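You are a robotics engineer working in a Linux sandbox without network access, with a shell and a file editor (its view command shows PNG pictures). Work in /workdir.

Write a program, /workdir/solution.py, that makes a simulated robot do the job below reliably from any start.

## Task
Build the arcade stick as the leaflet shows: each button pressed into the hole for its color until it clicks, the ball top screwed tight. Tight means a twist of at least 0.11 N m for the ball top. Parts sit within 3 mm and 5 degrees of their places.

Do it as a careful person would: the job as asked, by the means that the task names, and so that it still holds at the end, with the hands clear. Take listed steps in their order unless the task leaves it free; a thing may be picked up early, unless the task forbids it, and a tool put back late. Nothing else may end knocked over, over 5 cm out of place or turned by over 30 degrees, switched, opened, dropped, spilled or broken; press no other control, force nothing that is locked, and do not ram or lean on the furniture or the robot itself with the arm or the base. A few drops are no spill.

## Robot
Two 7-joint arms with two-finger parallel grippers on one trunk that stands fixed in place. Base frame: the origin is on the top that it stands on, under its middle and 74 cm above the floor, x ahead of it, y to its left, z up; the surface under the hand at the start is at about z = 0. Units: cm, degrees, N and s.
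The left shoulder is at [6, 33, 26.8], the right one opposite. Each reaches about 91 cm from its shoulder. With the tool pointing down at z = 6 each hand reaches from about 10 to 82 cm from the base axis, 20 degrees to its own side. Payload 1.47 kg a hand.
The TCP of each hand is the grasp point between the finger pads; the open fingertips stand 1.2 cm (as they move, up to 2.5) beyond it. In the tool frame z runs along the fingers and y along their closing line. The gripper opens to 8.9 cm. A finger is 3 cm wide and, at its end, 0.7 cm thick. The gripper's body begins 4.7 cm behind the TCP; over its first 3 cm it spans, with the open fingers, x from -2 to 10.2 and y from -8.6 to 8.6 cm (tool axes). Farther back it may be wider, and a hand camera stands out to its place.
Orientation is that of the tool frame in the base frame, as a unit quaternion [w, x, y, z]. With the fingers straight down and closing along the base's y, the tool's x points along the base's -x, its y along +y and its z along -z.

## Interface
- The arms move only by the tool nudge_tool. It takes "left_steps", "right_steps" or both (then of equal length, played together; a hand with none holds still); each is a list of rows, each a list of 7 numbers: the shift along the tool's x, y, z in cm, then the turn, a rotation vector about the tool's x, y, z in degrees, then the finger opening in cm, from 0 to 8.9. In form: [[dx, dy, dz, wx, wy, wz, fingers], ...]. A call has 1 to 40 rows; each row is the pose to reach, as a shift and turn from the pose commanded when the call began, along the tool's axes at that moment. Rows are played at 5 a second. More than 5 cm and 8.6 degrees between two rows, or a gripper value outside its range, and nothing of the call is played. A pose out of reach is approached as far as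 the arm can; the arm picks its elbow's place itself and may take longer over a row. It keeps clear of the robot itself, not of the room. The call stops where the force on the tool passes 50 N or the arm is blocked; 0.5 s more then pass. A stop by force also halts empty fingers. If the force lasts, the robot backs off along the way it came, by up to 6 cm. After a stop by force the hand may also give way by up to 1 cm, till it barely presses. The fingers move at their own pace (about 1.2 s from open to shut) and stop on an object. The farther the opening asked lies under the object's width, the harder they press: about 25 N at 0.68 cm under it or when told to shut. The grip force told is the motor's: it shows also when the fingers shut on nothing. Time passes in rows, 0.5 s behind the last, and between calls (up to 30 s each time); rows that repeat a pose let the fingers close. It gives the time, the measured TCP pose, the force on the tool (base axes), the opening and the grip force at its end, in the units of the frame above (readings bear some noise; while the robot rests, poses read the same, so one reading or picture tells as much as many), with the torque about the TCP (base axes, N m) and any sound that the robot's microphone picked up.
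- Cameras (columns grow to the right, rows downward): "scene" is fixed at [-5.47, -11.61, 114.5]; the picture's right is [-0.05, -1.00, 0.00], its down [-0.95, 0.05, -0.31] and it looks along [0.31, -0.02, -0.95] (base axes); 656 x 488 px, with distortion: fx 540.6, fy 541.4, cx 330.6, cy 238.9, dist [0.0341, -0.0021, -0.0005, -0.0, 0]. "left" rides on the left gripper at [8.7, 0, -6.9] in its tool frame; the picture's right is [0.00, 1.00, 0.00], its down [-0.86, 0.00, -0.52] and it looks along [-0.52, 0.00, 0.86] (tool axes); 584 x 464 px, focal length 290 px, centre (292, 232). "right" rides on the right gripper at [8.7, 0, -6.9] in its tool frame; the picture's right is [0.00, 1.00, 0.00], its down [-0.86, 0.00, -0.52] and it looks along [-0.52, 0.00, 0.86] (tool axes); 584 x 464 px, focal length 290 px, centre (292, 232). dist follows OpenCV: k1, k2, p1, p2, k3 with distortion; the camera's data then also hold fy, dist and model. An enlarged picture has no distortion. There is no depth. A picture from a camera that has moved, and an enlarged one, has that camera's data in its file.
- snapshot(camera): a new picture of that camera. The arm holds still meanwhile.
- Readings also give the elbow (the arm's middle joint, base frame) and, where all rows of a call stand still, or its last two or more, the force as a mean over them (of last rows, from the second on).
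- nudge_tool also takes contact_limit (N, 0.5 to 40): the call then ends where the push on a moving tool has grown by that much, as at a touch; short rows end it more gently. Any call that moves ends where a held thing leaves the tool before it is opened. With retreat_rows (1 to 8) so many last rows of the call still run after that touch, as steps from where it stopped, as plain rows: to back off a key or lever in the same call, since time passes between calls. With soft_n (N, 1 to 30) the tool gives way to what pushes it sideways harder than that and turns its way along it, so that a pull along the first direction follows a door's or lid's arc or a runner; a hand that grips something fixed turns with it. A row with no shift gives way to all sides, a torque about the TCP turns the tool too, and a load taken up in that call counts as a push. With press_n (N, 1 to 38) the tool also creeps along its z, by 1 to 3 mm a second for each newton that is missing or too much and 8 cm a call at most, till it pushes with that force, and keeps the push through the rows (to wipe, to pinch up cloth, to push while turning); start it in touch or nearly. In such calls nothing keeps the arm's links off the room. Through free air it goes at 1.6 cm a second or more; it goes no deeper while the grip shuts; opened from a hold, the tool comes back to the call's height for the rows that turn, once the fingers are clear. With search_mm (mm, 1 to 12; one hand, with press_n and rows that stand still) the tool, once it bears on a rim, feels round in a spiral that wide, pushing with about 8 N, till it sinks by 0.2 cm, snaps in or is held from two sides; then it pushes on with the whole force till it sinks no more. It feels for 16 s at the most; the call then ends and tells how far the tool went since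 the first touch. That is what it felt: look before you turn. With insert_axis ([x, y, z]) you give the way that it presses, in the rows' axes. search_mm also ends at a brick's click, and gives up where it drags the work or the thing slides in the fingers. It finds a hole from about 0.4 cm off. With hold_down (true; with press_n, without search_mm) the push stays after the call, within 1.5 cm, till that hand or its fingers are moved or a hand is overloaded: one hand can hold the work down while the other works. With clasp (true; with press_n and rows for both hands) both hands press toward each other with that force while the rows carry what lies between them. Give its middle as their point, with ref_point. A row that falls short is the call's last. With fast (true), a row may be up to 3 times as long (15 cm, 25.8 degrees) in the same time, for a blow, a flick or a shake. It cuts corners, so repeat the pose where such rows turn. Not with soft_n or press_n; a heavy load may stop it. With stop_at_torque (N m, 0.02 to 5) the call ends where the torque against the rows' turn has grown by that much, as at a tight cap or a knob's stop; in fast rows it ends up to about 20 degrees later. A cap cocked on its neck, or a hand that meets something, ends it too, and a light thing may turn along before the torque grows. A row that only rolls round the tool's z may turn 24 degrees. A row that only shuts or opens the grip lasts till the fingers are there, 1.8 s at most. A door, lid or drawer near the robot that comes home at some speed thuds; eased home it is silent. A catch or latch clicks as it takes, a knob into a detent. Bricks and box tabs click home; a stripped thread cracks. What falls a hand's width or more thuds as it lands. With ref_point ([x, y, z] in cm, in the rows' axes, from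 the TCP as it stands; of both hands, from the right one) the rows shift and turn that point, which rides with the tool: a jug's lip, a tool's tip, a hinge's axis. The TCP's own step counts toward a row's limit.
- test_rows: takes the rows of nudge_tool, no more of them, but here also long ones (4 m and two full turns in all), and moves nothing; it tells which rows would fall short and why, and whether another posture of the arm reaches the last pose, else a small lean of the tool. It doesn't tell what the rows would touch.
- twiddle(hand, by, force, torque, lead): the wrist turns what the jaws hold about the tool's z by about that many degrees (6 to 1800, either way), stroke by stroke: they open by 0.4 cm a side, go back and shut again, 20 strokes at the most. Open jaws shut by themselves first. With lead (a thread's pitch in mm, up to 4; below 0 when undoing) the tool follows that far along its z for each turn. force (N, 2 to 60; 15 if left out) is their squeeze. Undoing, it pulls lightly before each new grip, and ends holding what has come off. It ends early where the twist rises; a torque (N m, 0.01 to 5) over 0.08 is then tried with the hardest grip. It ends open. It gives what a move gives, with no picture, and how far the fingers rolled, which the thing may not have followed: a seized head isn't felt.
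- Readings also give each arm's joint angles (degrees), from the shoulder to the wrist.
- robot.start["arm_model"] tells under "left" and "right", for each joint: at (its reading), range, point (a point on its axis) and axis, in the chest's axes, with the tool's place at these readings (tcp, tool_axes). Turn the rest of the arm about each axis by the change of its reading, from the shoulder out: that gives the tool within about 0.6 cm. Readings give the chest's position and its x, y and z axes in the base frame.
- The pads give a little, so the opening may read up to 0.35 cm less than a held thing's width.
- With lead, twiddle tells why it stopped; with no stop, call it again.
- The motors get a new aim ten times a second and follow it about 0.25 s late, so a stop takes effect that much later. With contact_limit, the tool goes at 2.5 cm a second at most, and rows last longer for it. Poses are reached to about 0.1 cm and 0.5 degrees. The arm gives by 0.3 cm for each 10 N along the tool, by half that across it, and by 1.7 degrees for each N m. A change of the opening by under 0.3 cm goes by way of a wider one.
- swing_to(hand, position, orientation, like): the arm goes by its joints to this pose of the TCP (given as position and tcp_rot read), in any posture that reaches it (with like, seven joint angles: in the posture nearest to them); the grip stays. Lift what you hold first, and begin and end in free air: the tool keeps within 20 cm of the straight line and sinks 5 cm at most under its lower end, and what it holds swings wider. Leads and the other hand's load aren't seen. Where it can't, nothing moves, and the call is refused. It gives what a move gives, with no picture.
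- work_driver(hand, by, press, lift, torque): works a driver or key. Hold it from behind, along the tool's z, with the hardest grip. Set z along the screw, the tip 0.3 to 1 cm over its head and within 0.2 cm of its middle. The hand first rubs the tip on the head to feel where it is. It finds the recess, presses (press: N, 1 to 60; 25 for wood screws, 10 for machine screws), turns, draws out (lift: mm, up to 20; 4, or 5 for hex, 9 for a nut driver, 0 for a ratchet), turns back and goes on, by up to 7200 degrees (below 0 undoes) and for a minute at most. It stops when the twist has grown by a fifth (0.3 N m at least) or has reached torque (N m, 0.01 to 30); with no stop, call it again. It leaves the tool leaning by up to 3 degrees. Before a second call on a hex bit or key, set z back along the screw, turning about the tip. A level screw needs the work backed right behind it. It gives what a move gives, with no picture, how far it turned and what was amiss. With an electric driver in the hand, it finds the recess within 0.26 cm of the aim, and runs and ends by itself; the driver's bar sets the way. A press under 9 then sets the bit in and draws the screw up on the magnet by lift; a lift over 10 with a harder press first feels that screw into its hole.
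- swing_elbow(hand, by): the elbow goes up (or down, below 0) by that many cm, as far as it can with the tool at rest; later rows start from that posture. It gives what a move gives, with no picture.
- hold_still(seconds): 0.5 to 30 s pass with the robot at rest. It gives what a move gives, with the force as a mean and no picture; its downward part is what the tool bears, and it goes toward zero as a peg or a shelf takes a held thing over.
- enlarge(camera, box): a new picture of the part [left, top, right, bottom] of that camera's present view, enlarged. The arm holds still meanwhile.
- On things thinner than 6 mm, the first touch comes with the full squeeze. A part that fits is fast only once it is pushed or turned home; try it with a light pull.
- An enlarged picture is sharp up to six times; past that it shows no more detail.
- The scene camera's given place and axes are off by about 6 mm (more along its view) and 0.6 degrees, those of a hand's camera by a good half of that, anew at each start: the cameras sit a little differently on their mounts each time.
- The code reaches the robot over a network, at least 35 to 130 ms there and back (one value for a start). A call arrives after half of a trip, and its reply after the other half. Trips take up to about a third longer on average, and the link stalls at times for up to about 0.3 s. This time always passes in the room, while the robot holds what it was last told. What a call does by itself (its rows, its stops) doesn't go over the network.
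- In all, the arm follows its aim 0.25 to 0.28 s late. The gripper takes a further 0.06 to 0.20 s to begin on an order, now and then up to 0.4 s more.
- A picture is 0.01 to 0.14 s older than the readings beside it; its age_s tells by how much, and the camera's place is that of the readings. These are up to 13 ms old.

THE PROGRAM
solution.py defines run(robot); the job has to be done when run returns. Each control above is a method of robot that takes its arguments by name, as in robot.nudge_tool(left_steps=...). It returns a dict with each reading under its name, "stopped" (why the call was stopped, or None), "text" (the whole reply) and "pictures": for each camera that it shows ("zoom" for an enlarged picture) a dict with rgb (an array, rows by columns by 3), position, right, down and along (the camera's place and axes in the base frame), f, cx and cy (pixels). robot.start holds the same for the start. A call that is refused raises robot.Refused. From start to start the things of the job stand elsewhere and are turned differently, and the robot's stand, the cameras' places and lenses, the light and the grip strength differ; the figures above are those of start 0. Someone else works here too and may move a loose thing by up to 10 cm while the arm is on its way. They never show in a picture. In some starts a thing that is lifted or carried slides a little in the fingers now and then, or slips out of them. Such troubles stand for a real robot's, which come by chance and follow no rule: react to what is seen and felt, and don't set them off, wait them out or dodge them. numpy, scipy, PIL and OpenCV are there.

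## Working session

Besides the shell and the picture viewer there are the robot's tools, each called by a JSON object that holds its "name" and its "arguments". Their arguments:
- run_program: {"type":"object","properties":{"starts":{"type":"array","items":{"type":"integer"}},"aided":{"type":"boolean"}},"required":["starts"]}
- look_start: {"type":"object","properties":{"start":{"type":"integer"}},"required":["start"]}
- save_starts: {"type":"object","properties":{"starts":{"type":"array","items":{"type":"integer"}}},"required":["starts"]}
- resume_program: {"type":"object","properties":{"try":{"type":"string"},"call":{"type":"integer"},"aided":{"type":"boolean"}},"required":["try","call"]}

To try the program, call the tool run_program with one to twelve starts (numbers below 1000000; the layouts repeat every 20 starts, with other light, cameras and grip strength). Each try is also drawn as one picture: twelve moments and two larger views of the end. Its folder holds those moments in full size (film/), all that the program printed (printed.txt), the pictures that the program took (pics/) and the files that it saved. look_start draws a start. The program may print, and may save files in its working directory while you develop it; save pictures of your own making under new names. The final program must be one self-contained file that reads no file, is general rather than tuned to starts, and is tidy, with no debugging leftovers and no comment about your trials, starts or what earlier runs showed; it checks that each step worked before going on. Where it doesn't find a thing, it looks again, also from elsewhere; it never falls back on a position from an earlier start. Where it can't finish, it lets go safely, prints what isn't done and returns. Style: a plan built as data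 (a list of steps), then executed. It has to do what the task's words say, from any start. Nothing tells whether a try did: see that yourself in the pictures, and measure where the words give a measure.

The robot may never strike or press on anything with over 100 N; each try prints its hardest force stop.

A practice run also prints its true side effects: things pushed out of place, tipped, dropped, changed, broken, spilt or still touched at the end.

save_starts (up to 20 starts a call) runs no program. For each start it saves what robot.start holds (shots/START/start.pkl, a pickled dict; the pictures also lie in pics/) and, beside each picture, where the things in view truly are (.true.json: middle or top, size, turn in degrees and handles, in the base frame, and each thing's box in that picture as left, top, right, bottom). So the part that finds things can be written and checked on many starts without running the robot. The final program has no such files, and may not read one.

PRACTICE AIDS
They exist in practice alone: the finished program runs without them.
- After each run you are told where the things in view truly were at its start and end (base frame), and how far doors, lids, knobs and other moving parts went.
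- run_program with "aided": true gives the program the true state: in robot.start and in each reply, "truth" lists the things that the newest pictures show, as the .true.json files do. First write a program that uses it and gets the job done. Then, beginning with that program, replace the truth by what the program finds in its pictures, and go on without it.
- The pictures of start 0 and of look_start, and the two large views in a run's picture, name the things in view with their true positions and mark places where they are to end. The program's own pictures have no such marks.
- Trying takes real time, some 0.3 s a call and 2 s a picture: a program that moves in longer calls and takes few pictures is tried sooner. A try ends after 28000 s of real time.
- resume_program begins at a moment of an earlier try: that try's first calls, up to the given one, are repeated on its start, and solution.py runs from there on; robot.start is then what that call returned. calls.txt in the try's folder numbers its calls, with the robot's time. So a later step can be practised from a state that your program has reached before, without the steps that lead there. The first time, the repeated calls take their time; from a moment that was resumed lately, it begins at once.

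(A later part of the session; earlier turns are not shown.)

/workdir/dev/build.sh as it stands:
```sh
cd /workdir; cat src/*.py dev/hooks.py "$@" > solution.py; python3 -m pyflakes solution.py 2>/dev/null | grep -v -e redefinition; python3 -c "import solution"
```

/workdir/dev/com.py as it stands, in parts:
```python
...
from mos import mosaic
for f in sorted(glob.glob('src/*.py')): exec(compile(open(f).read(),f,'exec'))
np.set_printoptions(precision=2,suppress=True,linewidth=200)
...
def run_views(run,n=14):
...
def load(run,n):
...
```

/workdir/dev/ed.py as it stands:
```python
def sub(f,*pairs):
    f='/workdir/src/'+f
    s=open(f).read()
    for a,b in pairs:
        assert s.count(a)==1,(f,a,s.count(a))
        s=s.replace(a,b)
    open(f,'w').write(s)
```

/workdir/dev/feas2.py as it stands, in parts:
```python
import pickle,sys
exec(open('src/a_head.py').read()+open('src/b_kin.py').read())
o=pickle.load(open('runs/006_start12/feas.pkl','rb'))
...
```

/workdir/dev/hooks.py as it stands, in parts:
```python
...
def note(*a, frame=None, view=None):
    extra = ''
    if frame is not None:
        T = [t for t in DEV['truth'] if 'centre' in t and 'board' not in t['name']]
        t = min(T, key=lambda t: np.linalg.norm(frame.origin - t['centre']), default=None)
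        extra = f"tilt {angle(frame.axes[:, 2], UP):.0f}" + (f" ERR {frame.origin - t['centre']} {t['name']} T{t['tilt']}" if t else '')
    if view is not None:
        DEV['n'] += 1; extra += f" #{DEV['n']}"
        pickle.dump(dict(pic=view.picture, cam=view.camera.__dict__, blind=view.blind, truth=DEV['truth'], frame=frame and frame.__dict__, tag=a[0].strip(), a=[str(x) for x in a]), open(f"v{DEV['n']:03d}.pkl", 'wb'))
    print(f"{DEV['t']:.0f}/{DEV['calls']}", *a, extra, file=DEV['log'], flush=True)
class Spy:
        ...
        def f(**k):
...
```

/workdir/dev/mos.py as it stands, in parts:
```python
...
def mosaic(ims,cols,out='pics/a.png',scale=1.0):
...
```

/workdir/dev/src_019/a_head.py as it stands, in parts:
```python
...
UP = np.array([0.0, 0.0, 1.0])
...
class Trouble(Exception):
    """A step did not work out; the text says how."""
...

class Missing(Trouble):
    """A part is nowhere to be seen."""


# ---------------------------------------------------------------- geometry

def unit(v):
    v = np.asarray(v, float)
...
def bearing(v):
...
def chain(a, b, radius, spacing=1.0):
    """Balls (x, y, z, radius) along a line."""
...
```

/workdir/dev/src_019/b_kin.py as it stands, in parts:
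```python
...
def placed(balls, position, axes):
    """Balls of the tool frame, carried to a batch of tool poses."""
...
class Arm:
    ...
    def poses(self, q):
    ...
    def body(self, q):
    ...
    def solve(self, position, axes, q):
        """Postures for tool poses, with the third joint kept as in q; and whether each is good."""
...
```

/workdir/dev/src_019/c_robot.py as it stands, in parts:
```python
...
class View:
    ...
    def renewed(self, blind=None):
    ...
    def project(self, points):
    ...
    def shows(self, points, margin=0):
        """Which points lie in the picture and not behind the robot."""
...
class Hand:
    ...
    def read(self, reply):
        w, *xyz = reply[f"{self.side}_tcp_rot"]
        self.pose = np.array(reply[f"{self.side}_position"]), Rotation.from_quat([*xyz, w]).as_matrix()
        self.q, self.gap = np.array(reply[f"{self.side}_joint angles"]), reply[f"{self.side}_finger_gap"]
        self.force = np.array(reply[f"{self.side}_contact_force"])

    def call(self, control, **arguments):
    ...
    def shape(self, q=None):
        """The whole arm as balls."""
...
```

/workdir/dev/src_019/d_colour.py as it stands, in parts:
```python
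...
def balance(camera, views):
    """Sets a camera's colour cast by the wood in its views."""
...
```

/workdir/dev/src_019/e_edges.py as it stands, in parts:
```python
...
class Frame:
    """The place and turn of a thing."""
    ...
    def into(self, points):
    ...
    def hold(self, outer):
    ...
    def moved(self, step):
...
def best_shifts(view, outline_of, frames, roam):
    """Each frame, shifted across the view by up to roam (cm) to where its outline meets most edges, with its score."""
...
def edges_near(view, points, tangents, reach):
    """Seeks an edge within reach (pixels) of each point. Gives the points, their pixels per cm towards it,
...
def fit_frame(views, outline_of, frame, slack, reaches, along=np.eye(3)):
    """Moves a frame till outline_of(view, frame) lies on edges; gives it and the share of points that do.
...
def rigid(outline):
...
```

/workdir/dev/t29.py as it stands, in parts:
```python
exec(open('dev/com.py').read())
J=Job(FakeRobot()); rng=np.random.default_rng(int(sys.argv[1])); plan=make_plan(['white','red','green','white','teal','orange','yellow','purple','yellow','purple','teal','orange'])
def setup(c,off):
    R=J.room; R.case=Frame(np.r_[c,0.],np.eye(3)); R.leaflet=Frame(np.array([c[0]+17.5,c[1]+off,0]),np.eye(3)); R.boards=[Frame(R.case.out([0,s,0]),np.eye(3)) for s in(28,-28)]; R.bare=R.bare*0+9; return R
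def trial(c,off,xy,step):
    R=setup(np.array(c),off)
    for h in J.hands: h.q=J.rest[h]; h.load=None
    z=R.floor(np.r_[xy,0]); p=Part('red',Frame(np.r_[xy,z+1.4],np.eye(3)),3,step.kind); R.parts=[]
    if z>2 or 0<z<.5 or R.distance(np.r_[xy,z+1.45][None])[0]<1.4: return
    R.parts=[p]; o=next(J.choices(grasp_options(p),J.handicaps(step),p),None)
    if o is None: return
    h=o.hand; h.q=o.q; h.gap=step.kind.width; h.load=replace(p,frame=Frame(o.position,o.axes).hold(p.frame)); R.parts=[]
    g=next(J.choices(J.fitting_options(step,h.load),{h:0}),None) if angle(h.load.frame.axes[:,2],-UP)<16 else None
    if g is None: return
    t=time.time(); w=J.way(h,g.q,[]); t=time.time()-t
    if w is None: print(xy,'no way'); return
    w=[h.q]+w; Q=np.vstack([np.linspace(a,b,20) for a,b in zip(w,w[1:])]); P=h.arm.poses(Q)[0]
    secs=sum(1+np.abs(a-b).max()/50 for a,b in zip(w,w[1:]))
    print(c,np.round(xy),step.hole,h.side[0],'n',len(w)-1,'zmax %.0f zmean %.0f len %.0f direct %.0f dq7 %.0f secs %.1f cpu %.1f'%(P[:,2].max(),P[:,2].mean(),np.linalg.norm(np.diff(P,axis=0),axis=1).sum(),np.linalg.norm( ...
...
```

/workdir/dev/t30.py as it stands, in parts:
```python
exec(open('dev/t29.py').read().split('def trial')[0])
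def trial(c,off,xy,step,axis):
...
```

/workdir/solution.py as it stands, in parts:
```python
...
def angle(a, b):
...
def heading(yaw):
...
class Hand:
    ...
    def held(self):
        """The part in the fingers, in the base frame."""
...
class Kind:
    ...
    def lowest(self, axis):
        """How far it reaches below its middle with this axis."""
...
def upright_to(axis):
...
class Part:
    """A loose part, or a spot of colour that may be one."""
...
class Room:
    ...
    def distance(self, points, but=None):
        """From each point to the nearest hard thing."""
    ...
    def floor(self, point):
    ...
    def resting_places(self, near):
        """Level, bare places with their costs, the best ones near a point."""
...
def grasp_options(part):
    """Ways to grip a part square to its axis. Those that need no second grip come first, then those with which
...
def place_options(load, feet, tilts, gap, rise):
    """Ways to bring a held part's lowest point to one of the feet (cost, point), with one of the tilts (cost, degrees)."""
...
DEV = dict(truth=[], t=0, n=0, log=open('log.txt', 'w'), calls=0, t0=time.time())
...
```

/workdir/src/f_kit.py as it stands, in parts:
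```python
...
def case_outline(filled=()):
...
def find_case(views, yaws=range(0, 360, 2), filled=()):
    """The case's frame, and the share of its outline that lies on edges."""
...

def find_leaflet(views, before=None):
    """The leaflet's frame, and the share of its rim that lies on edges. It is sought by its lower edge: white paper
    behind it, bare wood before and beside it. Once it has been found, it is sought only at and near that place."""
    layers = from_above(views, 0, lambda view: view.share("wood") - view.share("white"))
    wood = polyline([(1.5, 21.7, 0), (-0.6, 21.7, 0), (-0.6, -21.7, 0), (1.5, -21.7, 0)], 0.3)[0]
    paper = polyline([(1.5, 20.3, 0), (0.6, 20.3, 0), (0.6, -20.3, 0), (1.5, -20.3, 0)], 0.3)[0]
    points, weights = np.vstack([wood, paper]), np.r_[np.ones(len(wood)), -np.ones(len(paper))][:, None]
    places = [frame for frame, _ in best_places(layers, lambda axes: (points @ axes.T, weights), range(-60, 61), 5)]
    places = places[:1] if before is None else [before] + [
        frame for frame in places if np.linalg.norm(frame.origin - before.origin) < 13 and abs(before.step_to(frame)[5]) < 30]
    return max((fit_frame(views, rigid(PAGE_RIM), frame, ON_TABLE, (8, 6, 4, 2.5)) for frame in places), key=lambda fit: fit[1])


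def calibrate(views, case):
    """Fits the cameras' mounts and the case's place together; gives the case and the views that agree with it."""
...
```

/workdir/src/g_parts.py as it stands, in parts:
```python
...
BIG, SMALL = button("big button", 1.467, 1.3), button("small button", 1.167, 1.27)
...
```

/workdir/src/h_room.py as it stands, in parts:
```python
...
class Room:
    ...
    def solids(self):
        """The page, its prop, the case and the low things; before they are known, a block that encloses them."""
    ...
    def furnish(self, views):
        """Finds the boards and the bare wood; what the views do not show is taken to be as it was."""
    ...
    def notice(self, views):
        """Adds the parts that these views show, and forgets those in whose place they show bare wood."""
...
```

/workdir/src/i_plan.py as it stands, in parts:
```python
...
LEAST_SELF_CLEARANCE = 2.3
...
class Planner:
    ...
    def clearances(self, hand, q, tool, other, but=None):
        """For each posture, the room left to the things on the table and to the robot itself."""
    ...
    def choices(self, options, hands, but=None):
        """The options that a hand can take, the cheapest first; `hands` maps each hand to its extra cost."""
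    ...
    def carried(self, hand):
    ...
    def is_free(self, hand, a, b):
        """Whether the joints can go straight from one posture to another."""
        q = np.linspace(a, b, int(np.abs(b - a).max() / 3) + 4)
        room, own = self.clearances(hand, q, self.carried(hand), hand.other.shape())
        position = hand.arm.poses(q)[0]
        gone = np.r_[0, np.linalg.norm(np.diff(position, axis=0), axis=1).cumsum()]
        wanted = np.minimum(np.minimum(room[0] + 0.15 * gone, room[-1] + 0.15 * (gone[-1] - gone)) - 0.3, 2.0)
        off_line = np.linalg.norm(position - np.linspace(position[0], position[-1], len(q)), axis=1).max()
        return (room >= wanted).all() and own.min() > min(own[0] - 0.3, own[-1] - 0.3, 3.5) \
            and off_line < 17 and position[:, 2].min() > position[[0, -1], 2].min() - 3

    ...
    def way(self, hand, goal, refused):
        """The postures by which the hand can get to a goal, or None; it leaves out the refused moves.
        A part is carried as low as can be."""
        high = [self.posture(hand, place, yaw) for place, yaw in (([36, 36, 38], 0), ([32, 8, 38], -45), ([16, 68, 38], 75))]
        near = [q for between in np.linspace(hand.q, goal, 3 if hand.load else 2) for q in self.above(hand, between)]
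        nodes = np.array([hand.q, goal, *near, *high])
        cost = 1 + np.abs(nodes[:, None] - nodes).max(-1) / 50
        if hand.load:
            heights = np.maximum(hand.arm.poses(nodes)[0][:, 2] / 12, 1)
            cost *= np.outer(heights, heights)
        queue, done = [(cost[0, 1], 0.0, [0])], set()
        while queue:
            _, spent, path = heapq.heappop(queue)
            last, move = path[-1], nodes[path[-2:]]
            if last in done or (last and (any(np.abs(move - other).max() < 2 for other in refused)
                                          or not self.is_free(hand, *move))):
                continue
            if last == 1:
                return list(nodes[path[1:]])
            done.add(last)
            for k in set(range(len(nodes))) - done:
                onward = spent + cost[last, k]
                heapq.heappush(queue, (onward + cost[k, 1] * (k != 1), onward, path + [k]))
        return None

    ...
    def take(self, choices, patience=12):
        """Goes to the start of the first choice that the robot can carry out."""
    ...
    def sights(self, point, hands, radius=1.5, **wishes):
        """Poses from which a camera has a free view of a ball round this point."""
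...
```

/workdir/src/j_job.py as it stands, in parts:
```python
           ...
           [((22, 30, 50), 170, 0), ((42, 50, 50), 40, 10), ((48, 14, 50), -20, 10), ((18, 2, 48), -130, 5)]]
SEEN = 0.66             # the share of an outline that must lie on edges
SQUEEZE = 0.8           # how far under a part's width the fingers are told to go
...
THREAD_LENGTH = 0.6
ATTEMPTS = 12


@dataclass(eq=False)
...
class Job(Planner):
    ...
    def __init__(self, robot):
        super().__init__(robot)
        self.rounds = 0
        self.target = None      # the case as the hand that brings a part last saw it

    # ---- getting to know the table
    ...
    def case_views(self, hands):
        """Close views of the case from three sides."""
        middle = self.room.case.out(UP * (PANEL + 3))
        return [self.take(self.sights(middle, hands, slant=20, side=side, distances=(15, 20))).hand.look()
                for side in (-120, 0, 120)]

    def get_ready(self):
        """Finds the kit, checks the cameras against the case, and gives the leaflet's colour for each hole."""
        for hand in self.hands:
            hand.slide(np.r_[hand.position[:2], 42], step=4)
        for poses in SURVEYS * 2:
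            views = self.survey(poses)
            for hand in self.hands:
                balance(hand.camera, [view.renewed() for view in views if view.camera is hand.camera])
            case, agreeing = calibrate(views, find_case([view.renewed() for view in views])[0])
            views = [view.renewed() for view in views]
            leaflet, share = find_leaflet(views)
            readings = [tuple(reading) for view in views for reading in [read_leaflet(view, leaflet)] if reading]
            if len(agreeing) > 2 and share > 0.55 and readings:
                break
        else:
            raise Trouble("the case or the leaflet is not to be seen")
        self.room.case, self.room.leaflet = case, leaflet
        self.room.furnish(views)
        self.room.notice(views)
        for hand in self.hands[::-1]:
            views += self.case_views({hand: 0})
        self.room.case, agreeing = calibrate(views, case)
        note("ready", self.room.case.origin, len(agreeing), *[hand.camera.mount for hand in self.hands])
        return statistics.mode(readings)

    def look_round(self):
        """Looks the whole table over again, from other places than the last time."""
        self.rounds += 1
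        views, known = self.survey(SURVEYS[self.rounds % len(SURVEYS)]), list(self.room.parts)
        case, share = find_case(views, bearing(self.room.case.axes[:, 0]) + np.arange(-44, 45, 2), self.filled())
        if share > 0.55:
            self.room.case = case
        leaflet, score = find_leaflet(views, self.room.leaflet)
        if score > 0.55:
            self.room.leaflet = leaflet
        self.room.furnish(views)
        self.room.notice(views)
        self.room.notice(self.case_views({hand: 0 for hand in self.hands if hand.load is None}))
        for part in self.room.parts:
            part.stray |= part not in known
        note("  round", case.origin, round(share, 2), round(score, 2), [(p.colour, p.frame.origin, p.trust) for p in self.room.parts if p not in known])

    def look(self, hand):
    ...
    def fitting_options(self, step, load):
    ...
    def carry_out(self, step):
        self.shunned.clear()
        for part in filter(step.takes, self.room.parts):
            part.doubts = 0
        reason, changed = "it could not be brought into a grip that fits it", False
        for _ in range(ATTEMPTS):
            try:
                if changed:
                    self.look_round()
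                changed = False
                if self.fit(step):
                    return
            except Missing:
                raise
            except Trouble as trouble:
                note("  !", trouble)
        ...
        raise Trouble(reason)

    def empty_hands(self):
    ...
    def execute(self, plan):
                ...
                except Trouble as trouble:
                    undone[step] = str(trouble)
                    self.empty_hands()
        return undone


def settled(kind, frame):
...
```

View /workdir/pics/a.png

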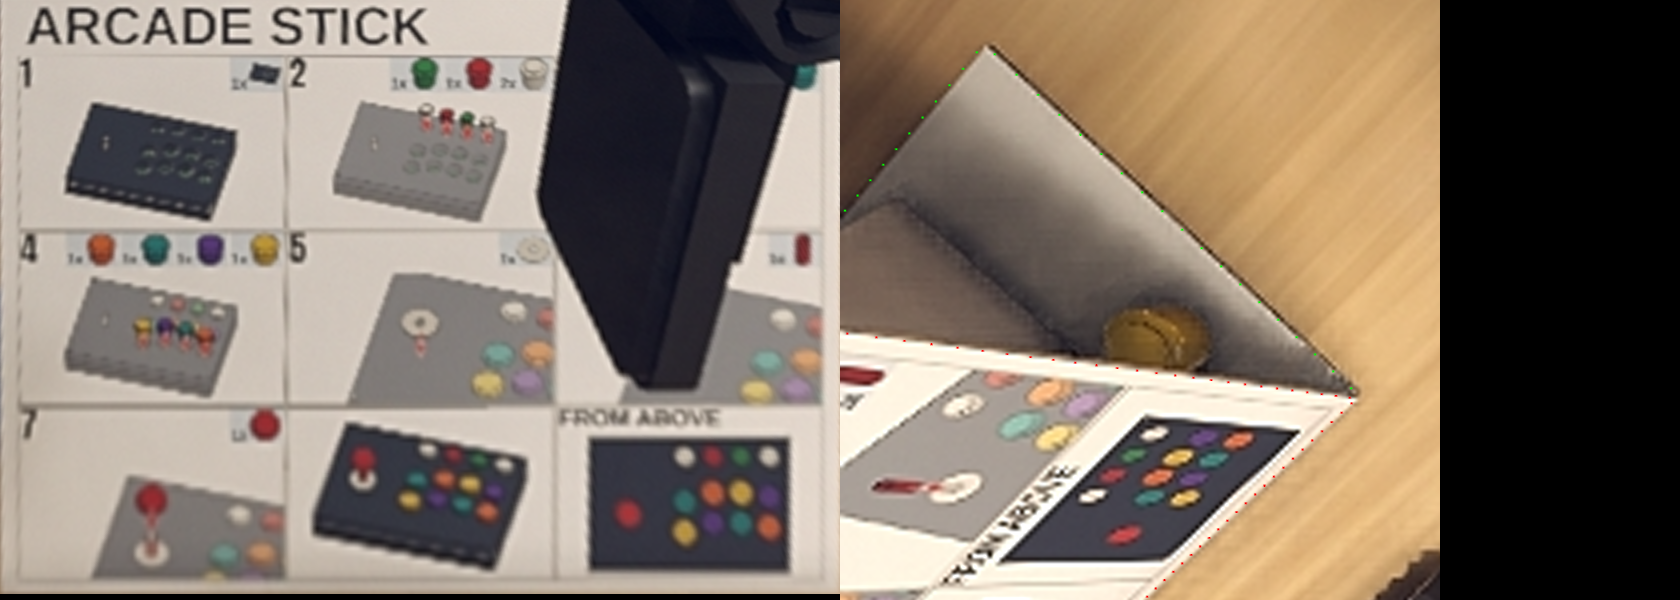

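```bash
cd /workdir && ls runs/020_start113/pics | grep png | sort -n | head -32 | tr '\n' ' '; sed -n 58,72p runs/020_start113/calls.txt; cd runs/020_start113/pics; python ../../../dev/mos.py 3 0.8 $(ls | grep png | sort -n | grep -v zoom | sed -n '17,22p') 2>&1 | tail -1; cd /workdir; python - <<'E'
import sys,glob,cv2
sys.path.insert(0,'dev')
from mos import mosaic
fs=sorted([f for f in glob.glob('runs/020_start113/pics/*.png') if 'zoom' not in f],key=lambda f:int(f.split('/')[-1].split('_')[0]))
print(fs[16:22]); mosaic([cv2.imread(f)[...,::-1] for f in fs[16:22]],3,scale=0.8)
E
```

```text
000_left.png 000_right.png 000_scene.png 007_left.png 010_left.png 012_left.png 014_left.png 023_right.png 026_right.png 028_right.png 030_right.png 036_right.png 040_right.png 043_right.png 053_left.png 057_left.png 060_left.png 065_left.png 066_zoom.png 072_left.png 073_zoom.png 085_left.png 094_right.png 097_right.png 099_right.png 101_right.png 105_right.png 109_right.png 112_right.png 120_left.png 129_right.png 131_right.png 58 112.8 s enlarge
59 113.7 s swing_to
60 116.7 s nudge_tool
61 118.6 s nudge_tool
62 121.2 s nudge_tool
63 122.1 s swing_to
64 123.6 s swing_to
65 125.8 s swing_to
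66 127.9 s swing_to
67 128.1 s test_rows
68 128.2 s snapshot
69 129.1 s swing_to
70 132.3 s swing_to
71 135.2 s swing_to
72 138.3 s swing_to
['runs/020_start113/pics/060_left.png', 'runs/020_start113/pics/065_left.png', 'runs/020_start113/pics/072_left.png', 'runs/020_start113/pics/085_left.png', 'runs/020_start113/pics/094_right.png', 'runs/020_start113/pics/097_right.png']
```

View /workdir/pics/a.png

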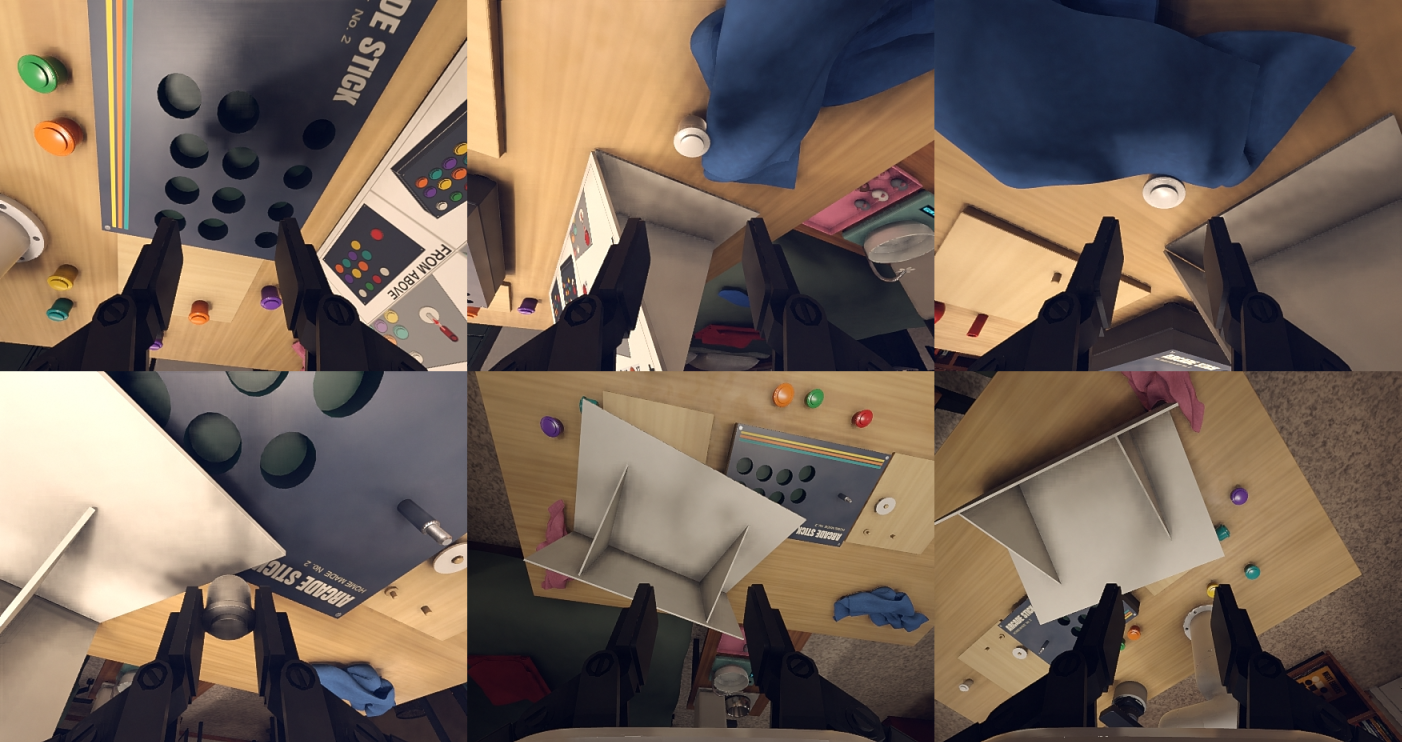

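```bash
cd /workdir && cat > dev/t31.py <<'E'
exec(open('dev/t29.py').read().split('def trial')[0])
run='runs/020_start113'
V,C=run_views(run,14)
W=V[:8]
for c in C.values(): balance(c,[v.renewed() for v in W if v.camera is c])
W=[v.renewed() for v in W]; case,ag=calibrate(W,find_case(W)[0]); W=[v.renewed() for v in W]
f,s=find_leaflet(W); print(len(ag),case.origin,f.origin,bearing(f.axes[:,0]),s)
R=J.room; R.case,R.leaflet=case,f; R.furnish(W); R.notice(W)
h=J.hands[0]; J.hands[1].q=J.rest[J.hands[1]]
q=np.array([11.5,27.2,1.4,113.6,11.,45.,49.6]); pos,ax=(a[0] for a in h.arm.poses(q[None]))
p=min(R.parts,key=lambda p:np.linalg.norm(p.frame.origin-[55.1,18.7,1.4])); p.kind=SMALL; R.parts.remove(p)
h.gap=2.74; h.load=replace(p,frame=Frame(pos,ax).hold(p.frame))
h.q=h.arm.solve((pos+4.5*unit(UP-ax[:,2]))[None],ax[None],q[None])[0][0]
g=next(J.choices(J.fitting_options(plan[0],h.load),{h:0}))
w=[h.q]+J.way(h,g.q,[])
for a,b in zip(w,w[1:]):
    Q=np.linspace(a,b,60); tool=J.carried(h)
    balls=np.concatenate([placed(tool,*h.arm.poses(Q)),h.arm.body(Q)],1)
    n,o=R.solids()[0]; d=((balls[...,:3]@n.T-o).max(-1)-balls[...,3]); k=np.unravel_index(d.argmin(),d.shape)
    print(h.arm.poses(np.array([a,b]))[0].ravel(),b,'page',d.min().round(2),k,len(tool),balls[k])
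E
python dev/t31.py; grep -A12 '^63 ' runs/020_start113/calls.txt | head -3; ls runs/020_start113 | grep -v pkl
```

```text
63 122.1 s swing_to
64 123.6 s swing_to
65 125.8 s swing_to
calls.txt
film
film.png
log.txt
pics
printed.txt
solution.pyTraceback (most recent call last):
  File "/workdir/dev/t31.py", line 1, in <module>
    exec(open('dev/t29.py').read().split('def trial')[0])
    ~~~~^^^^^^^^^^^^^^^^^^^^^^^^^^^^^^^^^^^^^^^^^^^^^^^^^
  File "<string>", line 2, in <module>
IndexError: list index out of range
```

```bash
cd /workdir && python dev/t31.py 0
```

```text
7 [ 31.46 -10.03  -0.  ] [48.26 -8.28  0.  ] 0.020852376871573507 0.8806818181818182
[55.41 19.54  8.15 46.72 21.9  12.15] [ 10.21   3.52   1.4  130.87  10.49  51.52  49.65] page 1.71 (np.int64(0), np.int64(57)) 64 [60.29 16.53 15.74  2.1 ]
[46.72 21.9  12.15 56.72 -1.01 14.55] [ 33.6   33.86   0.7   83.11  -1.28  65.94 -18.01] page -2.6 (np.int64(57), np.int64(30)) 64 [60.63  2.78 21.04  2.1 ]
[56.72 -1.01 14.55 38.4  -9.36 13.46] [ 56.03  17.51   0.   111.05 -12.67  51.48 -86.06] page -2.88 (np.int64(3), np.int64(1)) 64 [60.89 -9.58 21.52  2.4 ]
```

```bash
cd /workdir && python - <<'E'
exec(open('dev/ed.py').read())
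sub('i_plan.py',('''        q = np.linspace(a, b, int(np.abs(b - a).max() / 3) + 4)
''','''        q = np.linspace(a, b, int(np.abs(b - a).max() / 2) + 6)
'''),
('''        wanted = np.minimum(np.minimum(room[0] + 0.15 * gone, room[-1] + 0.15 * (gone[-1] - gone)) - 0.3, 2.0)
''','''        ramps = [np.minimum(end + far, max(end, 0) + 0.15 * far) for end, far in ((room[0], gone), (room[-1], gone[-1] - gone))]
        wanted = np.minimum(np.minimum(*ramps) - 0.3, 2.0)
'''),
('''        nodes = np.array([hand.q, goal, *near, *high])
''','''        vias = np.array(near + high)
        room, own = self.clearances(hand, vias, self.carried(hand), hand.other.shape())
        nodes = np.vstack([hand.q, goal, vias[(room > 1.2) & (own > LEAST_SELF_CLEARANCE)]])
'''))
E
python dev/t31.py 0
cat > dev/t32.py <<'E'
exec(open('dev/com.py').read())
for run in sys.argv[1:]:
    V,C=run_views(run,14)
    W=V[:8]
    for c in C.values(): balance(c,[v.renewed() for v in W if v.camera is c])
    W=[v.renewed() for v in W]; case,ag=calibrate(W,find_case(W)[0]); V=[v.renewed() for v in V]
    print(run,len(ag),case.origin,*[c.mount for c in C.values()])
    o=rigid(case_outline())
    def rep(case):
        out=[]
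        for v in V:
            seen,share=fit_frame([v],o,best_shifts(v,o,[case],1.5)[0][1],[1]*6,(5,4,3,2,2)); n=len(edges_near(v,*o(v,seen),2)[0])
            p=o(v,case)[0]; p=p[v.shows(p)]; q=seen.out(case.into(p))
            tight=fit_frame([v],o,case,(0.05,0.05,0.05,.1,.1,.1),(3,2.5))[1]
            out.append(f"{share:.2f}/{n}/{np.linalg.norm(v.project(p)-v.project(q),axis=1).mean() if len(p) else 0:.1f}px/{tight:.2f}")
        print('  ',*out)
    rep(case)
    case,ag=calibrate(V,case); V=[v.renewed() for v in V]; print('  ',len(ag),case.origin,*[c.mount for c in C.values()]); rep(case)
E
python dev/t32.py runs/020_start103 runs/020_start104 runs/018_start67
```

```text
7 [ 31.46 -10.03  -0.  ] [48.26 -8.28  0.  ] 0.020852376871573507 0.8806818181818182
[55.41 19.54  8.15 47.69 21.64 22.15] [  9.71  -2.5    1.4  120.18   8.95  68.07  52.35] page 1.71 (np.int64(0), np.int64(57)) 64 [60.29 16.53 15.74  2.1 ]
[47.69 21.64 22.15 38.4  -9.36 13.46] [ 56.03  17.51   0.   111.05 -12.67  51.48 -86.06] page 2.45 (np.int64(14), np.int64(0)) 64 [57.48 15.04 26.28  2.4 ]
runs/020_start103 8 [31.53  0.02  0.  ] [-0.07 -0.02 -0.19  0.19 -0.07 -0.08] [ 0.05 -0.12 -0.03 -0.05  0.25  0.14]
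   1.00/538/0.2px/1.00 0.99/538/0.3px/0.99 1.00/538/0.2px/1.00 1.00/305/0.6px/1.00 1.00/538/0.5px/1.00 0.99/538/0.2px/0.99 0.99/538/0.2px/0.99 1.00/483/0.2px/1.00 0.99/334/32.3px/0.13 0.31/392/26.1px/0.24 0.40/453/16.3px/0.21 0.39/361/21.9px/0.15 0.30/391/23.6px/0.17 0.40/413/14.2px/0.16
   9 [31.89 -0.1   0.  ] [-0.07 -0.03 -0.16  0.25 -0.06 -0.06] [ 0.88 -0.15 -0.06 -0.05 -0.32  0.3 ]
   1.00/538/2.9px/0.99 0.99/538/2.1px/0.99 1.00/538/2.5px/0.99 1.00/305/3.3px/0.94 1.00/538/3.7px/0.37 0.99/538/2.7px/0.77 0.99/538/1.8px/0.93 1.00/483/1.0px/1.00 0.99/337/14.4px/0.16 0.53/386/26.2px/0.20 0.42/451/15.7px/0.16 0.39/361/16.1px/0.18 0.37/391/15.8px/0.22 0.46/415/10.0px/0.18
runs/020_start104 6 [ 26.5  -14.95  -0.  ] [ 0.07  0.33 -0.36 -0.38  0.    0.  ] [ 0.17  0.13 -0.12 -0.09  0.03 -0.27]
   1.00/498/0.5px/1.00 0.46/285/0.1px/0.47 1.00/249/0.4px/1.00 0.98/58/0.5px/0.97 1.00/538/0.4px/1.00 0.93/538/0.2px/0.93 0.99/538/0.3px/0.99 0.99/538/0.6px/0.99 0.99/368/1.5px/0.99 0.96/413/1.6px/0.96 1.00/458/0.9px/1.00 1.00/359/1.5px/1.00 0.97/405/1.7px/0.93 1.00/478/1.1px/1.00
   12 [ 26.5  -14.96  -0.  ] [ 0.02  0.29 -0.33 -0.43  0.04  0.07] [ 0.19  0.12 -0.12 -0.09  0.02 -0.23]
   1.00/498/0.4px/1.00 0.46/285/0.3px/0.47 1.00/249/0.6px/1.00 0.98/58/0.8px/0.95 1.00/538/0.5px/1.00 0.93/538/0.3px/0.93 0.99/538/0.3px/0.99 0.99/538/0.6px/0.99 0.99/369/1.2px/0.99 0.96/413/1.5px/0.97 1.00/458/1.1px/1.00 1.00/361/1.4px/1.00 0.97/404/1.4px/0.92 1.00/478/1.5px/1.00
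runs/018_start67 5 [ 31.4  -20.01   0.  ] [ 0.05  0.31 -0.15 -0.28  0.27 -0.35] [ 0.24 -0.29 -0.38  0.04  0.16  0.34]
   1.00/428/0.2px/1.00 0.48/134/1.1px/0.44 0.95/88/4.1px/0.44 0.62/26/2.5px/0.23 1.00/538/0.2px/1.00 1.00/538/0.2px/1.00 1.00/538/0.1px/1.00 0.99/538/0.1px/0.99 0.99/386/0.9px/1.00 0.98/424/1.2px/0.98 1.00/462/1.6px/1.00 1.00/361/1.7px/1.00 0.94/397/4.2px/0.89 0.99/423/2.4px/0.99
   11 [ 31.46 -20.01   0.  ] [-0.01  0.31 -0.08 -0.32  0.22 -0.37] [ 0.19 -0.24 -0.37  0.09  0.21  0.41]
   1.00/428/0.6px/1.00 0.48/134/0.7px/0.48 0.95/87/2.7px/0.49 0.62/26/1.6px/0.20 1.00/538/0.4px/1.00 1.00/538/0.3px/1.00 1.00/538/0.5px/1.00 0.99/538/0.4px/0.99 0.99/386/1.1px/1.00 0.98/423/0.8px/0.98 1.00/462/0.8px/1.00 1.00/362/1.7px/1.00 0.94/397/1.9px/0.93 0.99/423/1.3px/0.99
```

```bash
cd /workdir && python - <<'E'
exec(open('dev/ed.py').read())
sub('a_head.py',('''class Missing(Trouble):
    """A part is nowhere to be seen."""
''','''class Missing(Trouble):
    """A part is nowhere to be seen."""


class Hopeless(Trouble):
    """To go on would do more harm than good."""
'''))
sub('c_robot.py',('''        self.force = np.array(reply[f"{self.side}_contact_force"])
''','''        self.force, self.time = np.array(reply[f"{self.side}_contact_force"]), reply["time"]
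'''))
sub('f_kit.py',('''def find_leaflet(''','''def shows_case_at(view, case):
    return fit_frame([view], rigid(case_outline()), case, [0.1] * 6, (5, 3, 2.5))[1] > 0.6


def find_leaflet('''))
sub('j_job.py',('''ATTEMPTS = 12
''','''ATTEMPTS = 12
TIME_LIMIT = 2700       # s
'''),
('''        self.rounds = 0
''','''        self.rounds = 0
        self.vain_rounds = 0    # in a row, that did not show the case and the leaflet
'''),
('''            if len(agreeing) > 2 and share > 0.55 and readings:
                break
        else:
            raise Trouble("the case or the leaflet is not to be seen")
        self.room.case, self.room.leaflet = case, leaflet
        self.room.furnish(views)
        self.room.notice(views)
        for hand in self.hands[::-1]:
            views += self.case_views({hand: 0})
        self.room.case, agreeing = calibrate(views, case)
        note("ready", self.room.case.origin, len(agreeing), *[hand.camera.mount for hand in self.hands])
        return statistics.mode(readings)
''','''            note("survey", case.origin, len(agreeing), leaflet.origin, round(share, 2), len(readings))
            if len(agreeing) < 3 or share < 0.55 or not readings:
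                continue
            self.room.case, self.room.leaflet = case, leaflet
            self.room.furnish(views)
            self.room.notice(views)
            close = itertools.chain.from_iterable(self.case_views({hand: 0}) for hand in self.hands[::-1])
            close = list(itertools.takewhile(lambda view: shows_case_at(view, case), close))
            if len(close) == 2 * len(CASE_SIDES):
                self.room.case, agreeing = calibrate(views + close, case)
                note("ready", self.room.case.origin, len(agreeing), *[hand.camera.mount for hand in self.hands])
                return statistics.mode(readings)
        raise Trouble("the case or the leaflet is not to be seen")
'''),
('''        return [self.take(self.sights(middle, hands, slant=20, side=side, distances=(15, 20))).hand.look()
                for side in (-120, 0, 120)]
''','''        return (self.take(self.sights(middle, hands, slant=20, side=side, distances=(15, 20))).hand.look()
                for side in CASE_SIDES)
'''),
('''SEEN = 0.66 ''','''CASE_SIDES = (-120, 0, 120)
SEEN = 0.66 '''),
('''        """Finds the kit, checks the cameras against the case, and gives the leaflet's colour for each hole."""
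''','''        """Finds the kit, checks the cameras against the case, and gives the leaflet's colour for each hole.
        It begins anew if a view shows that the case has moved meanwhile."""
'''),
('''        if score > 0.55:
            self.room.leaflet = leaflet
''','''        if score > 0.55:
            self.room.leaflet = leaflet
        self.vain_rounds = 0 if min(share, score) > 0.55 else self.vain_rounds + 1
        if self.vain_rounds > 2:
            raise Hopeless("the case or the leaflet is no longer to be seen")
'''),
('''self.room.notice(self.case_views({hand: 0 for hand in self.hands if hand.load is None}))''',
 '''self.room.notice(list(self.case_views({hand: 0 for hand in self.hands if hand.load is None})))'''),
('''        for _ in range(ATTEMPTS):
            try:
''','''        for _ in range(ATTEMPTS):
            if self.hands[0].time > TIME_LIMIT:
                raise Hopeless("too much has gone wrong")
            try:
'''),
('''            except Missing:
                raise
''','''            except (Missing, Hopeless):
                raise
'''),
('''                    undone[step] = str(trouble)
                    self.empty_hands()
''','''                    undone[step] = str(trouble)
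                    self.empty_hands()
                    if isinstance(trouble, Hopeless):
                        return {step: undone.get(step, str(trouble)) for step in plan if step not in self.room.fitted}
'''))
E
sed -i "s/T{t\['tilt'\]}/T{t.get('tilt')}/" dev/hooks.py
python - <<'E'
exec(open('/workdir/dev/com.py').read())
import glob
for run in sorted(glob.glob('runs/020*'))+sorted(glob.glob('runs/018*')):
    V,C=run_views(run,14); W=V[:8]
    for c in C.values(): balance(c,[v.renewed() for v in W if v.camera is c])
    W=[v.renewed() for v in W]; case,ag=calibrate(W,find_case(W)[0]); V=[v.renewed() for v in V]
    print(run[5:],len(ag),*[f"{fit_frame([v], rigid(case_outline()), case, [0.1] * 6, (5, 3, 2.5))[1]:.2f}" for v in V[8:]],'| moved .5:',*[f"{fit_frame([v], rigid(case_outline()), case.moved(np.r_[.35,.35,0,0,0,0]), [0.1] * 6, (5, 3, 2.5))[1]:.2f}" for v in V[8:]],flush=True)
E
```

```text
020_start101 6 0.99 0.90 1.00 1.00 0.92 0.99 | moved .5: 0.39 0.89 1.00 0.33 0.18 0.96
020_start103 8 0.14 0.24 0.21 0.19 0.22 0.16 | moved .5: 0.18 0.19 0.19 0.17 0.25 0.22
020_start104 6 0.99 0.97 1.00 1.00 0.93 1.00 | moved .5: 1.00 0.97 1.00 0.44 0.20 1.00
020_start105 8 1.00 0.99 1.00 1.00 0.92 1.00 | moved .5: 0.25 0.16 0.64 1.00 0.94 1.00
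020_start106 7 1.00 0.99 1.00 1.00 0.93 1.00 | moved .5: 0.21 0.32 1.00 0.36 0.78 1.00
020_start108 8 0.99 0.99 1.00 1.00 0.99 1.00 | moved .5: 0.27 0.29 1.00 0.25 0.95 0.96
020_start111 7 0.95 0.98 1.00 0.96 1.00 1.00 | moved .5: 0.18 0.29 0.27 0.24 0.74 0.65
020_start112 8 0.99 0.94 1.00 1.00 0.99 0.99 | moved .5: 0.99 0.94 1.00 0.59 0.86 0.99
020_start113 7 1.00 0.96 1.00 1.00 0.96 1.00 | moved .5: 1.00 0.96 0.86 0.44 0.89 0.72
020_start114 8 0.98 0.94 1.00 1.00 0.94 0.99 | moved .5: 0.21 0.24 0.65 0.70 0.95 0.99
020_start117 8 1.00 0.94 1.00 1.00 0.99 1.00 | moved .5: 0.26 0.93 1.00 0.34 0.66 0.39
020_start119 8 0.99 0.94 1.00 0.99 0.96 1.00 | moved .5: 0.25 0.48 0.82 0.54 0.94 1.00
018_start41 7 1.00 0.92 1.00 1.00 0.96 0.99 | moved .5: 0.36 0.69 1.00 0.39 0.19 0.99
018_start44 6 0.99 0.98 1.00 1.00 0.97 1.00 | moved .5: 0.30 0.40 0.32 0.42 0.96 1.00
018_start46 7 1.00 0.90 1.00 1.00 0.94 1.00 | moved .5: 0.38 0.93 1.00 0.22 0.96 1.00
018_start48 8 0.99 0.95 1.00 1.00 0.98 0.99 | moved .5: 0.30 0.40 1.00 0.36 0.86 0.99
018_start57 8 0.99 0.96 1.00 1.00 0.96 0.99 | moved .5: 0.24 0.26 1.00 0.83 0.95 0.99
018_start63 8 0.99 0.91 1.00 1.00 0.91 1.00 | moved .5: 0.31 0.21 1.00 0.49 0.90 1.00
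018_start67 5 1.00 0.98 1.00 1.00 0.93 0.99 | moved .5: 0.55 0.98 1.00 0.38 0.27 0.99
018_start72 8 1.00 0.98 1.00 1.00 0.98 1.00 | moved .5: 0.24 0.99 0.98 0.40 0.52 0.48
```

```bash
cd /workdir && cat > dev/t33.py <<'E'
import sys,glob
if len(sys.argv)>3:
    _g=glob.glob; glob.glob=lambda p:_g(sys.argv[3]+'/*.py') if p=='src/*.py' else _g(p)
exec(open('dev/t29.py').read().split('def trial')[0])
def audit(h,w,tag):
    if w is None: print(tag,'NO WAY',flush=True); return
    w=[h.q]+w; Q=np.vstack([np.linspace(a,b,60) for a,b in zip(w,w[1:])])
    room,own=J.clearances(h,Q,J.carried(h),h.other.shape())
    print(tag,'n',len(w)-1,'ends %.1f %.1f min %.1f own %.1f zmax %.0f'%(room[0],room[-1],room.min(),own.min(),h.arm.poses(Q)[0][:,2].max()),'BAD' if room.min()<-0.1 else '',flush=True)
def trial(c,off,xy,step,axis):
    R=setup(np.array(c),off); kind=step.kind
    for h in J.hands: h.q=J.rest[h]; h.load=None
    z=R.floor(np.r_[xy,0]); p=Part('red',Frame(np.r_[xy,z+kind.lowest(axis)],upright_to(axis)),3,kind); R.parts=[]
    if z>2 or 0<z<.5 or R.distance(np.r_[xy,z+1.45][None])[0]<1.4: return
    R.parts=[p]; l=next(J.sights(p.frame.origin,{h:0 for h in J.hands}),None); o=next(J.choices(grasp_options(p),{h:0 for h in J.hands},p),None)
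    if o is None or l is None: return
    tag=f'{kind.name[:5]} {np.round(xy)}'
    l.hand.gap=l.gap; audit(l.hand,J.way(l.hand,l.q,[]),tag+' look')
    h=o.hand; h.gap=o.gap
    if l.hand is h: h.q=l.q
    audit(h,J.way(h,o.q,[]),tag+' pick')
    h.q=o.q; h.gap=kind.width; held=Frame(o.position,o.axes).hold(p.frame)
    if kind.reversible and held.axes[2,2]>0: held=Frame(held.origin,held.axes*[1,-1,-1])
    h.load=replace(p,frame=held); R.parts=[]
    tilts = [(tilt / 8 + 20 * (tilt > kind.topples), tilt) for tilt in (0, 6, 12, 22, 45, 70, 95, 130)]
    options = J.fitting_options(step,h.load) if angle(held.axes[:,2],-UP)<16 else place_options(h.load, R.resting_places(R.case.origin), tilts, kind.width + 0.9, 3.0)
    g=next(J.choices(options,{h:0}),None)
    if g: audit(h,J.way(h,g.q,[]),tag+' carry')
for i in range(int(sys.argv[2])):
    c=(float(rng.choice([26.5,31.5])),float(rng.choice([0,-10,-15,-20]))); k=int(rng.choice([13,0,5,5,0])); s=-1 if 4<=k<12 else 1; off=rng.uniform(-6,8)
    tilt={13:90}.get(k,83)*(i%2); axis=np.cos(np.radians(tilt))*UP+np.sin(np.radians(tilt))*heading(rng.uniform(0,360))
    xy=np.array([rng.uniform(10,52),c[1]+s*rng.uniform(12,46)]) if i%4 else np.array([c[0]+rng.uniform(16,30),c[1]+off+s*rng.uniform(23,30)])
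    trial(c,off,xy,plan[k],axis)
E
mkdir -p /tmp/old && cp runs/020_start113/solution.py /tmp/old/all.py && python - <<'E'
s=open('/tmp/old/all.py').read(); open('/tmp/old/all.py','w').write(s.split('# ---- DEV HOOKS')[0])
E
(timeout 400 python dev/t33.py 5 48 /tmp/old > /tmp/a0 & timeout 400 python dev/t33.py 5 48 > /tmp/a1; wait); wc -l /tmp/a0 /tmp/a1; echo OLD; grep -E 'BAD|NO' /tmp/a0; echo NEW; grep -E 'BAD|NO' /tmp/a1; grep carry /tmp/a1 | grep -o 'zmax.*' | sort -k2 -n | awk '{printf $2" "}'
```

```text
  114 /tmp/a0
  114 /tmp/a1
  228 total
OLD
big b [ 52. -49.] carry n 4 ends 1.9 3.0 min -1.4 own 0.6 zmax 38 BAD
small [45. 25.] carry n 2 ends 3.6 4.2 min -1.6 own 14.4 zmax 14 BAD
big b [ 46. -36.] carry n 2 ends 2.6 1.4 min -1.1 own 12.7 zmax 11 BAD
small [38. 31.] carry n 3 ends 3.4 3.0 min -6.2 own 8.6 zmax 16 BAD
shaft [35. 17.] carry n 5 ends 3.6 3.0 min -6.1 own 7.2 zmax 16 BAD
big b [ 41. -54.] carry n 4 ends 4.1 3.0 min -2.5 own 5.5 zmax 16 BAD
small [28. 25.] carry n 3 ends 3.6 3.0 min -3.8 own 5.1 zmax 13 BAD
NEW
big b [ 52. -49.] carry NO WAY
small [38. 31.] carry NO WAY
shaft [35. 17.] carry NO WAY
12 12 12 12 12 13 14 14 14 14 14 14 14 14 14 14 15 15 15 15 15 16 16 16 16 16 16 16 16 17 18 19 22 22 38 
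```

```bash
cd /workdir && python - <<'E'
s=open('dev/t33.py').read()
s=s.replace("    if g: audit(h,J.way(h,g.q,[]),tag+' carry')","""    if g:
        w=J.way(h,g.q,[]); audit(h,w,tag+' carry')
        if w is None:
            print('   from',h.q)
            for g in itertools.islice(J.choices(options,{h:0}),12):
                t=time.time(); w=J.way(h,g.q,[]); print('   ',round(g.cost,1),g.q,w and len(w),round(time.time()-t,1),flush=True)
                if w: break""")
open('dev/t33.py','w').write(s)
E
(timeout 300 python dev/t33.py 5 48 > /tmp/a1 & timeout 300 python dev/t33.py 6 48 > /tmp/a0; wait); wc -l /tmp/a0; grep -h -E 'BAD|NO|^   ' /tmp/a0 /tmp/a1
```

```text
139 /tmp/a0
big b [ 15. -24.] carry NO WAY
   from [ 19.29 -18.64   0.   164.34   9.19  68.   127.66]
    8.3 [ -19.64   42.43    0.    144.75 -108.05  -75.68   -6.98] None 0.2
    8.4 [ 65.99  53.16   0.    76.67 -28.54 123.59 157.96] None 0.2
    8.9 [ 83.16  55.98 -25.    78.09 -17.31 118.11 146.25] None 0.2
    9.1 [ 59.79  60.01   0.    63.6  -20.26 132.16 162.85] None 0.1
    9.4 [ -77.7    48.66   25.    158.17 -128.83  -48.48   -5.98] None 0.3
    9.6 [ 74.51  62.63 -25.    64.71  -8.83 128.76 150.11] None 0.1
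    9.7 [ -47.52   47.47   25.    142.46 -120.08  -58.78    3.17] None 0.2
    9.8 [ 49.5   56.59  25.    74.75 -39.26 131.22 168.85] None 0.2
    10.1 [  -7.63   22.34    0.    131.82   36.92   98.73 -164.48] 3 0.2
big b [ 37. -32.] pick NO WAY
shaft [47. 29.] carry NO WAY
   from [  1.29   1.61   0.   145.48  18.52  30.4   96.42]
    4.9 [  1.09  39.67   0.   149.06 -86.44 -74.36  -9.08] None 1.3
    5.8 [ 93.76  31.28   0.   164.81  59.09 -75.75  14.87] 3 0.1
shaft [52. 17.] carry NO WAY
   from [ 19.65  15.62   0.   123.92   0.    40.46 -25.37]
    0.8 [ 60.78  -8.18   0.   139.27  -0.    48.9  -29.23] None 0.1
    0.9 [ 60.78  -8.18   0.   139.27  -0.    48.9  -14.23] None 0.1
    1.0 [ 60.78  -8.18   0.   139.27  -0.    48.9  -44.23] None 0.1
    1.1 [ 60.78  -8.18   0.   139.27  -0.    48.9    0.77] None 0.1
    1.3 [ 60.78  -8.18   0.   139.27  -0.    48.9  -59.23] None 0.1
    1.4 [ 60.78  -8.18   0.   139.27  -0.    48.9   15.77] None 0.1
    1.7 [ 60.78  -8.18   0.   139.27  -0.    48.9  -74.23] None 0.2
    1.7 [ 35.43  -9.02  25.   139.23   5.03  49.06 -33.15] None 0.1
    1.7 [ 35.43  -9.02  25.   139.23   5.03  49.06 -18.16] None 0.2
    1.8 [ 60.78  -8.18   0.   139.27  -0.    48.9   30.77] None 0.2
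    1.8 [ 60.78  -8.18   0.   139.27  -0.    48.9  -29.23] None 0.1
    1.9 [ 60.78  -8.18   0.   139.27  -0.    48.9  -14.23] None 0.1
big b [ 52. -49.] carry NO WAY
   from [-17.91  40.83   0.    82.83  -2.67  83.21 -39.4 ]
    3.6 [-26.64  21.51   0.   162.11 -99.57 -59.34  -4.12] None 1.2
    3.7 [ -5.15  19.76   0.   169.78 -60.67 -64.35  -9.6 ] None 1.2
    3.8 [ 88.78  22.42   0.   159.03 102.96 -59.66   1.61] 5 1.0
small [38. 31.] carry NO WAY
   from [ 72.16  62.41   0.    49.15 -24.62  69.64 -82.63]
    3.7 [ -8.47  21.91   0.   161.92 -96.26 -59.51  -4.39] None 1.2
    3.9 [-19.95  21.28   0.   164.3  -91.72 -59.68  -6.44] None 0.9
    4.0 [ -4.53   8.61   0.   176.52 -75.96 -55.09  -6.16] None 0.9
    4.3 [  8.67  20.86   0.   166.18 -62.89 -63.02  -7.24] 3 0.4
shaft [35. 17.] carry NO WAY
   from [ 74.19  36.63   0.    94.52 -37.35  62.18 -84.68]
    3.8 [ -36.39   20.77    0.    163.67 -108.92  -58.47   -4.85] None 1.3
    4.0 [ 96.3   20.71   0.   163.9  108.72 -58.42   5.03] 3 0.3
```

```bash
cd /workdir && sh dev/build.sh; rm -rf runs/020_start113/pics/*zoom* ; du -sh runs | cut -f1; df -h /workdir | tail -1; python - <<'E'
import pickle
print(list(pickle.load(open('/workdir/shots/0/start.pkl','rb')).keys())[:4])
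E
```

```text
7.1G
/dev/vda        252G  8.7G   73G  11% /
['stopped', 'text', 'time', 'left_position']
```

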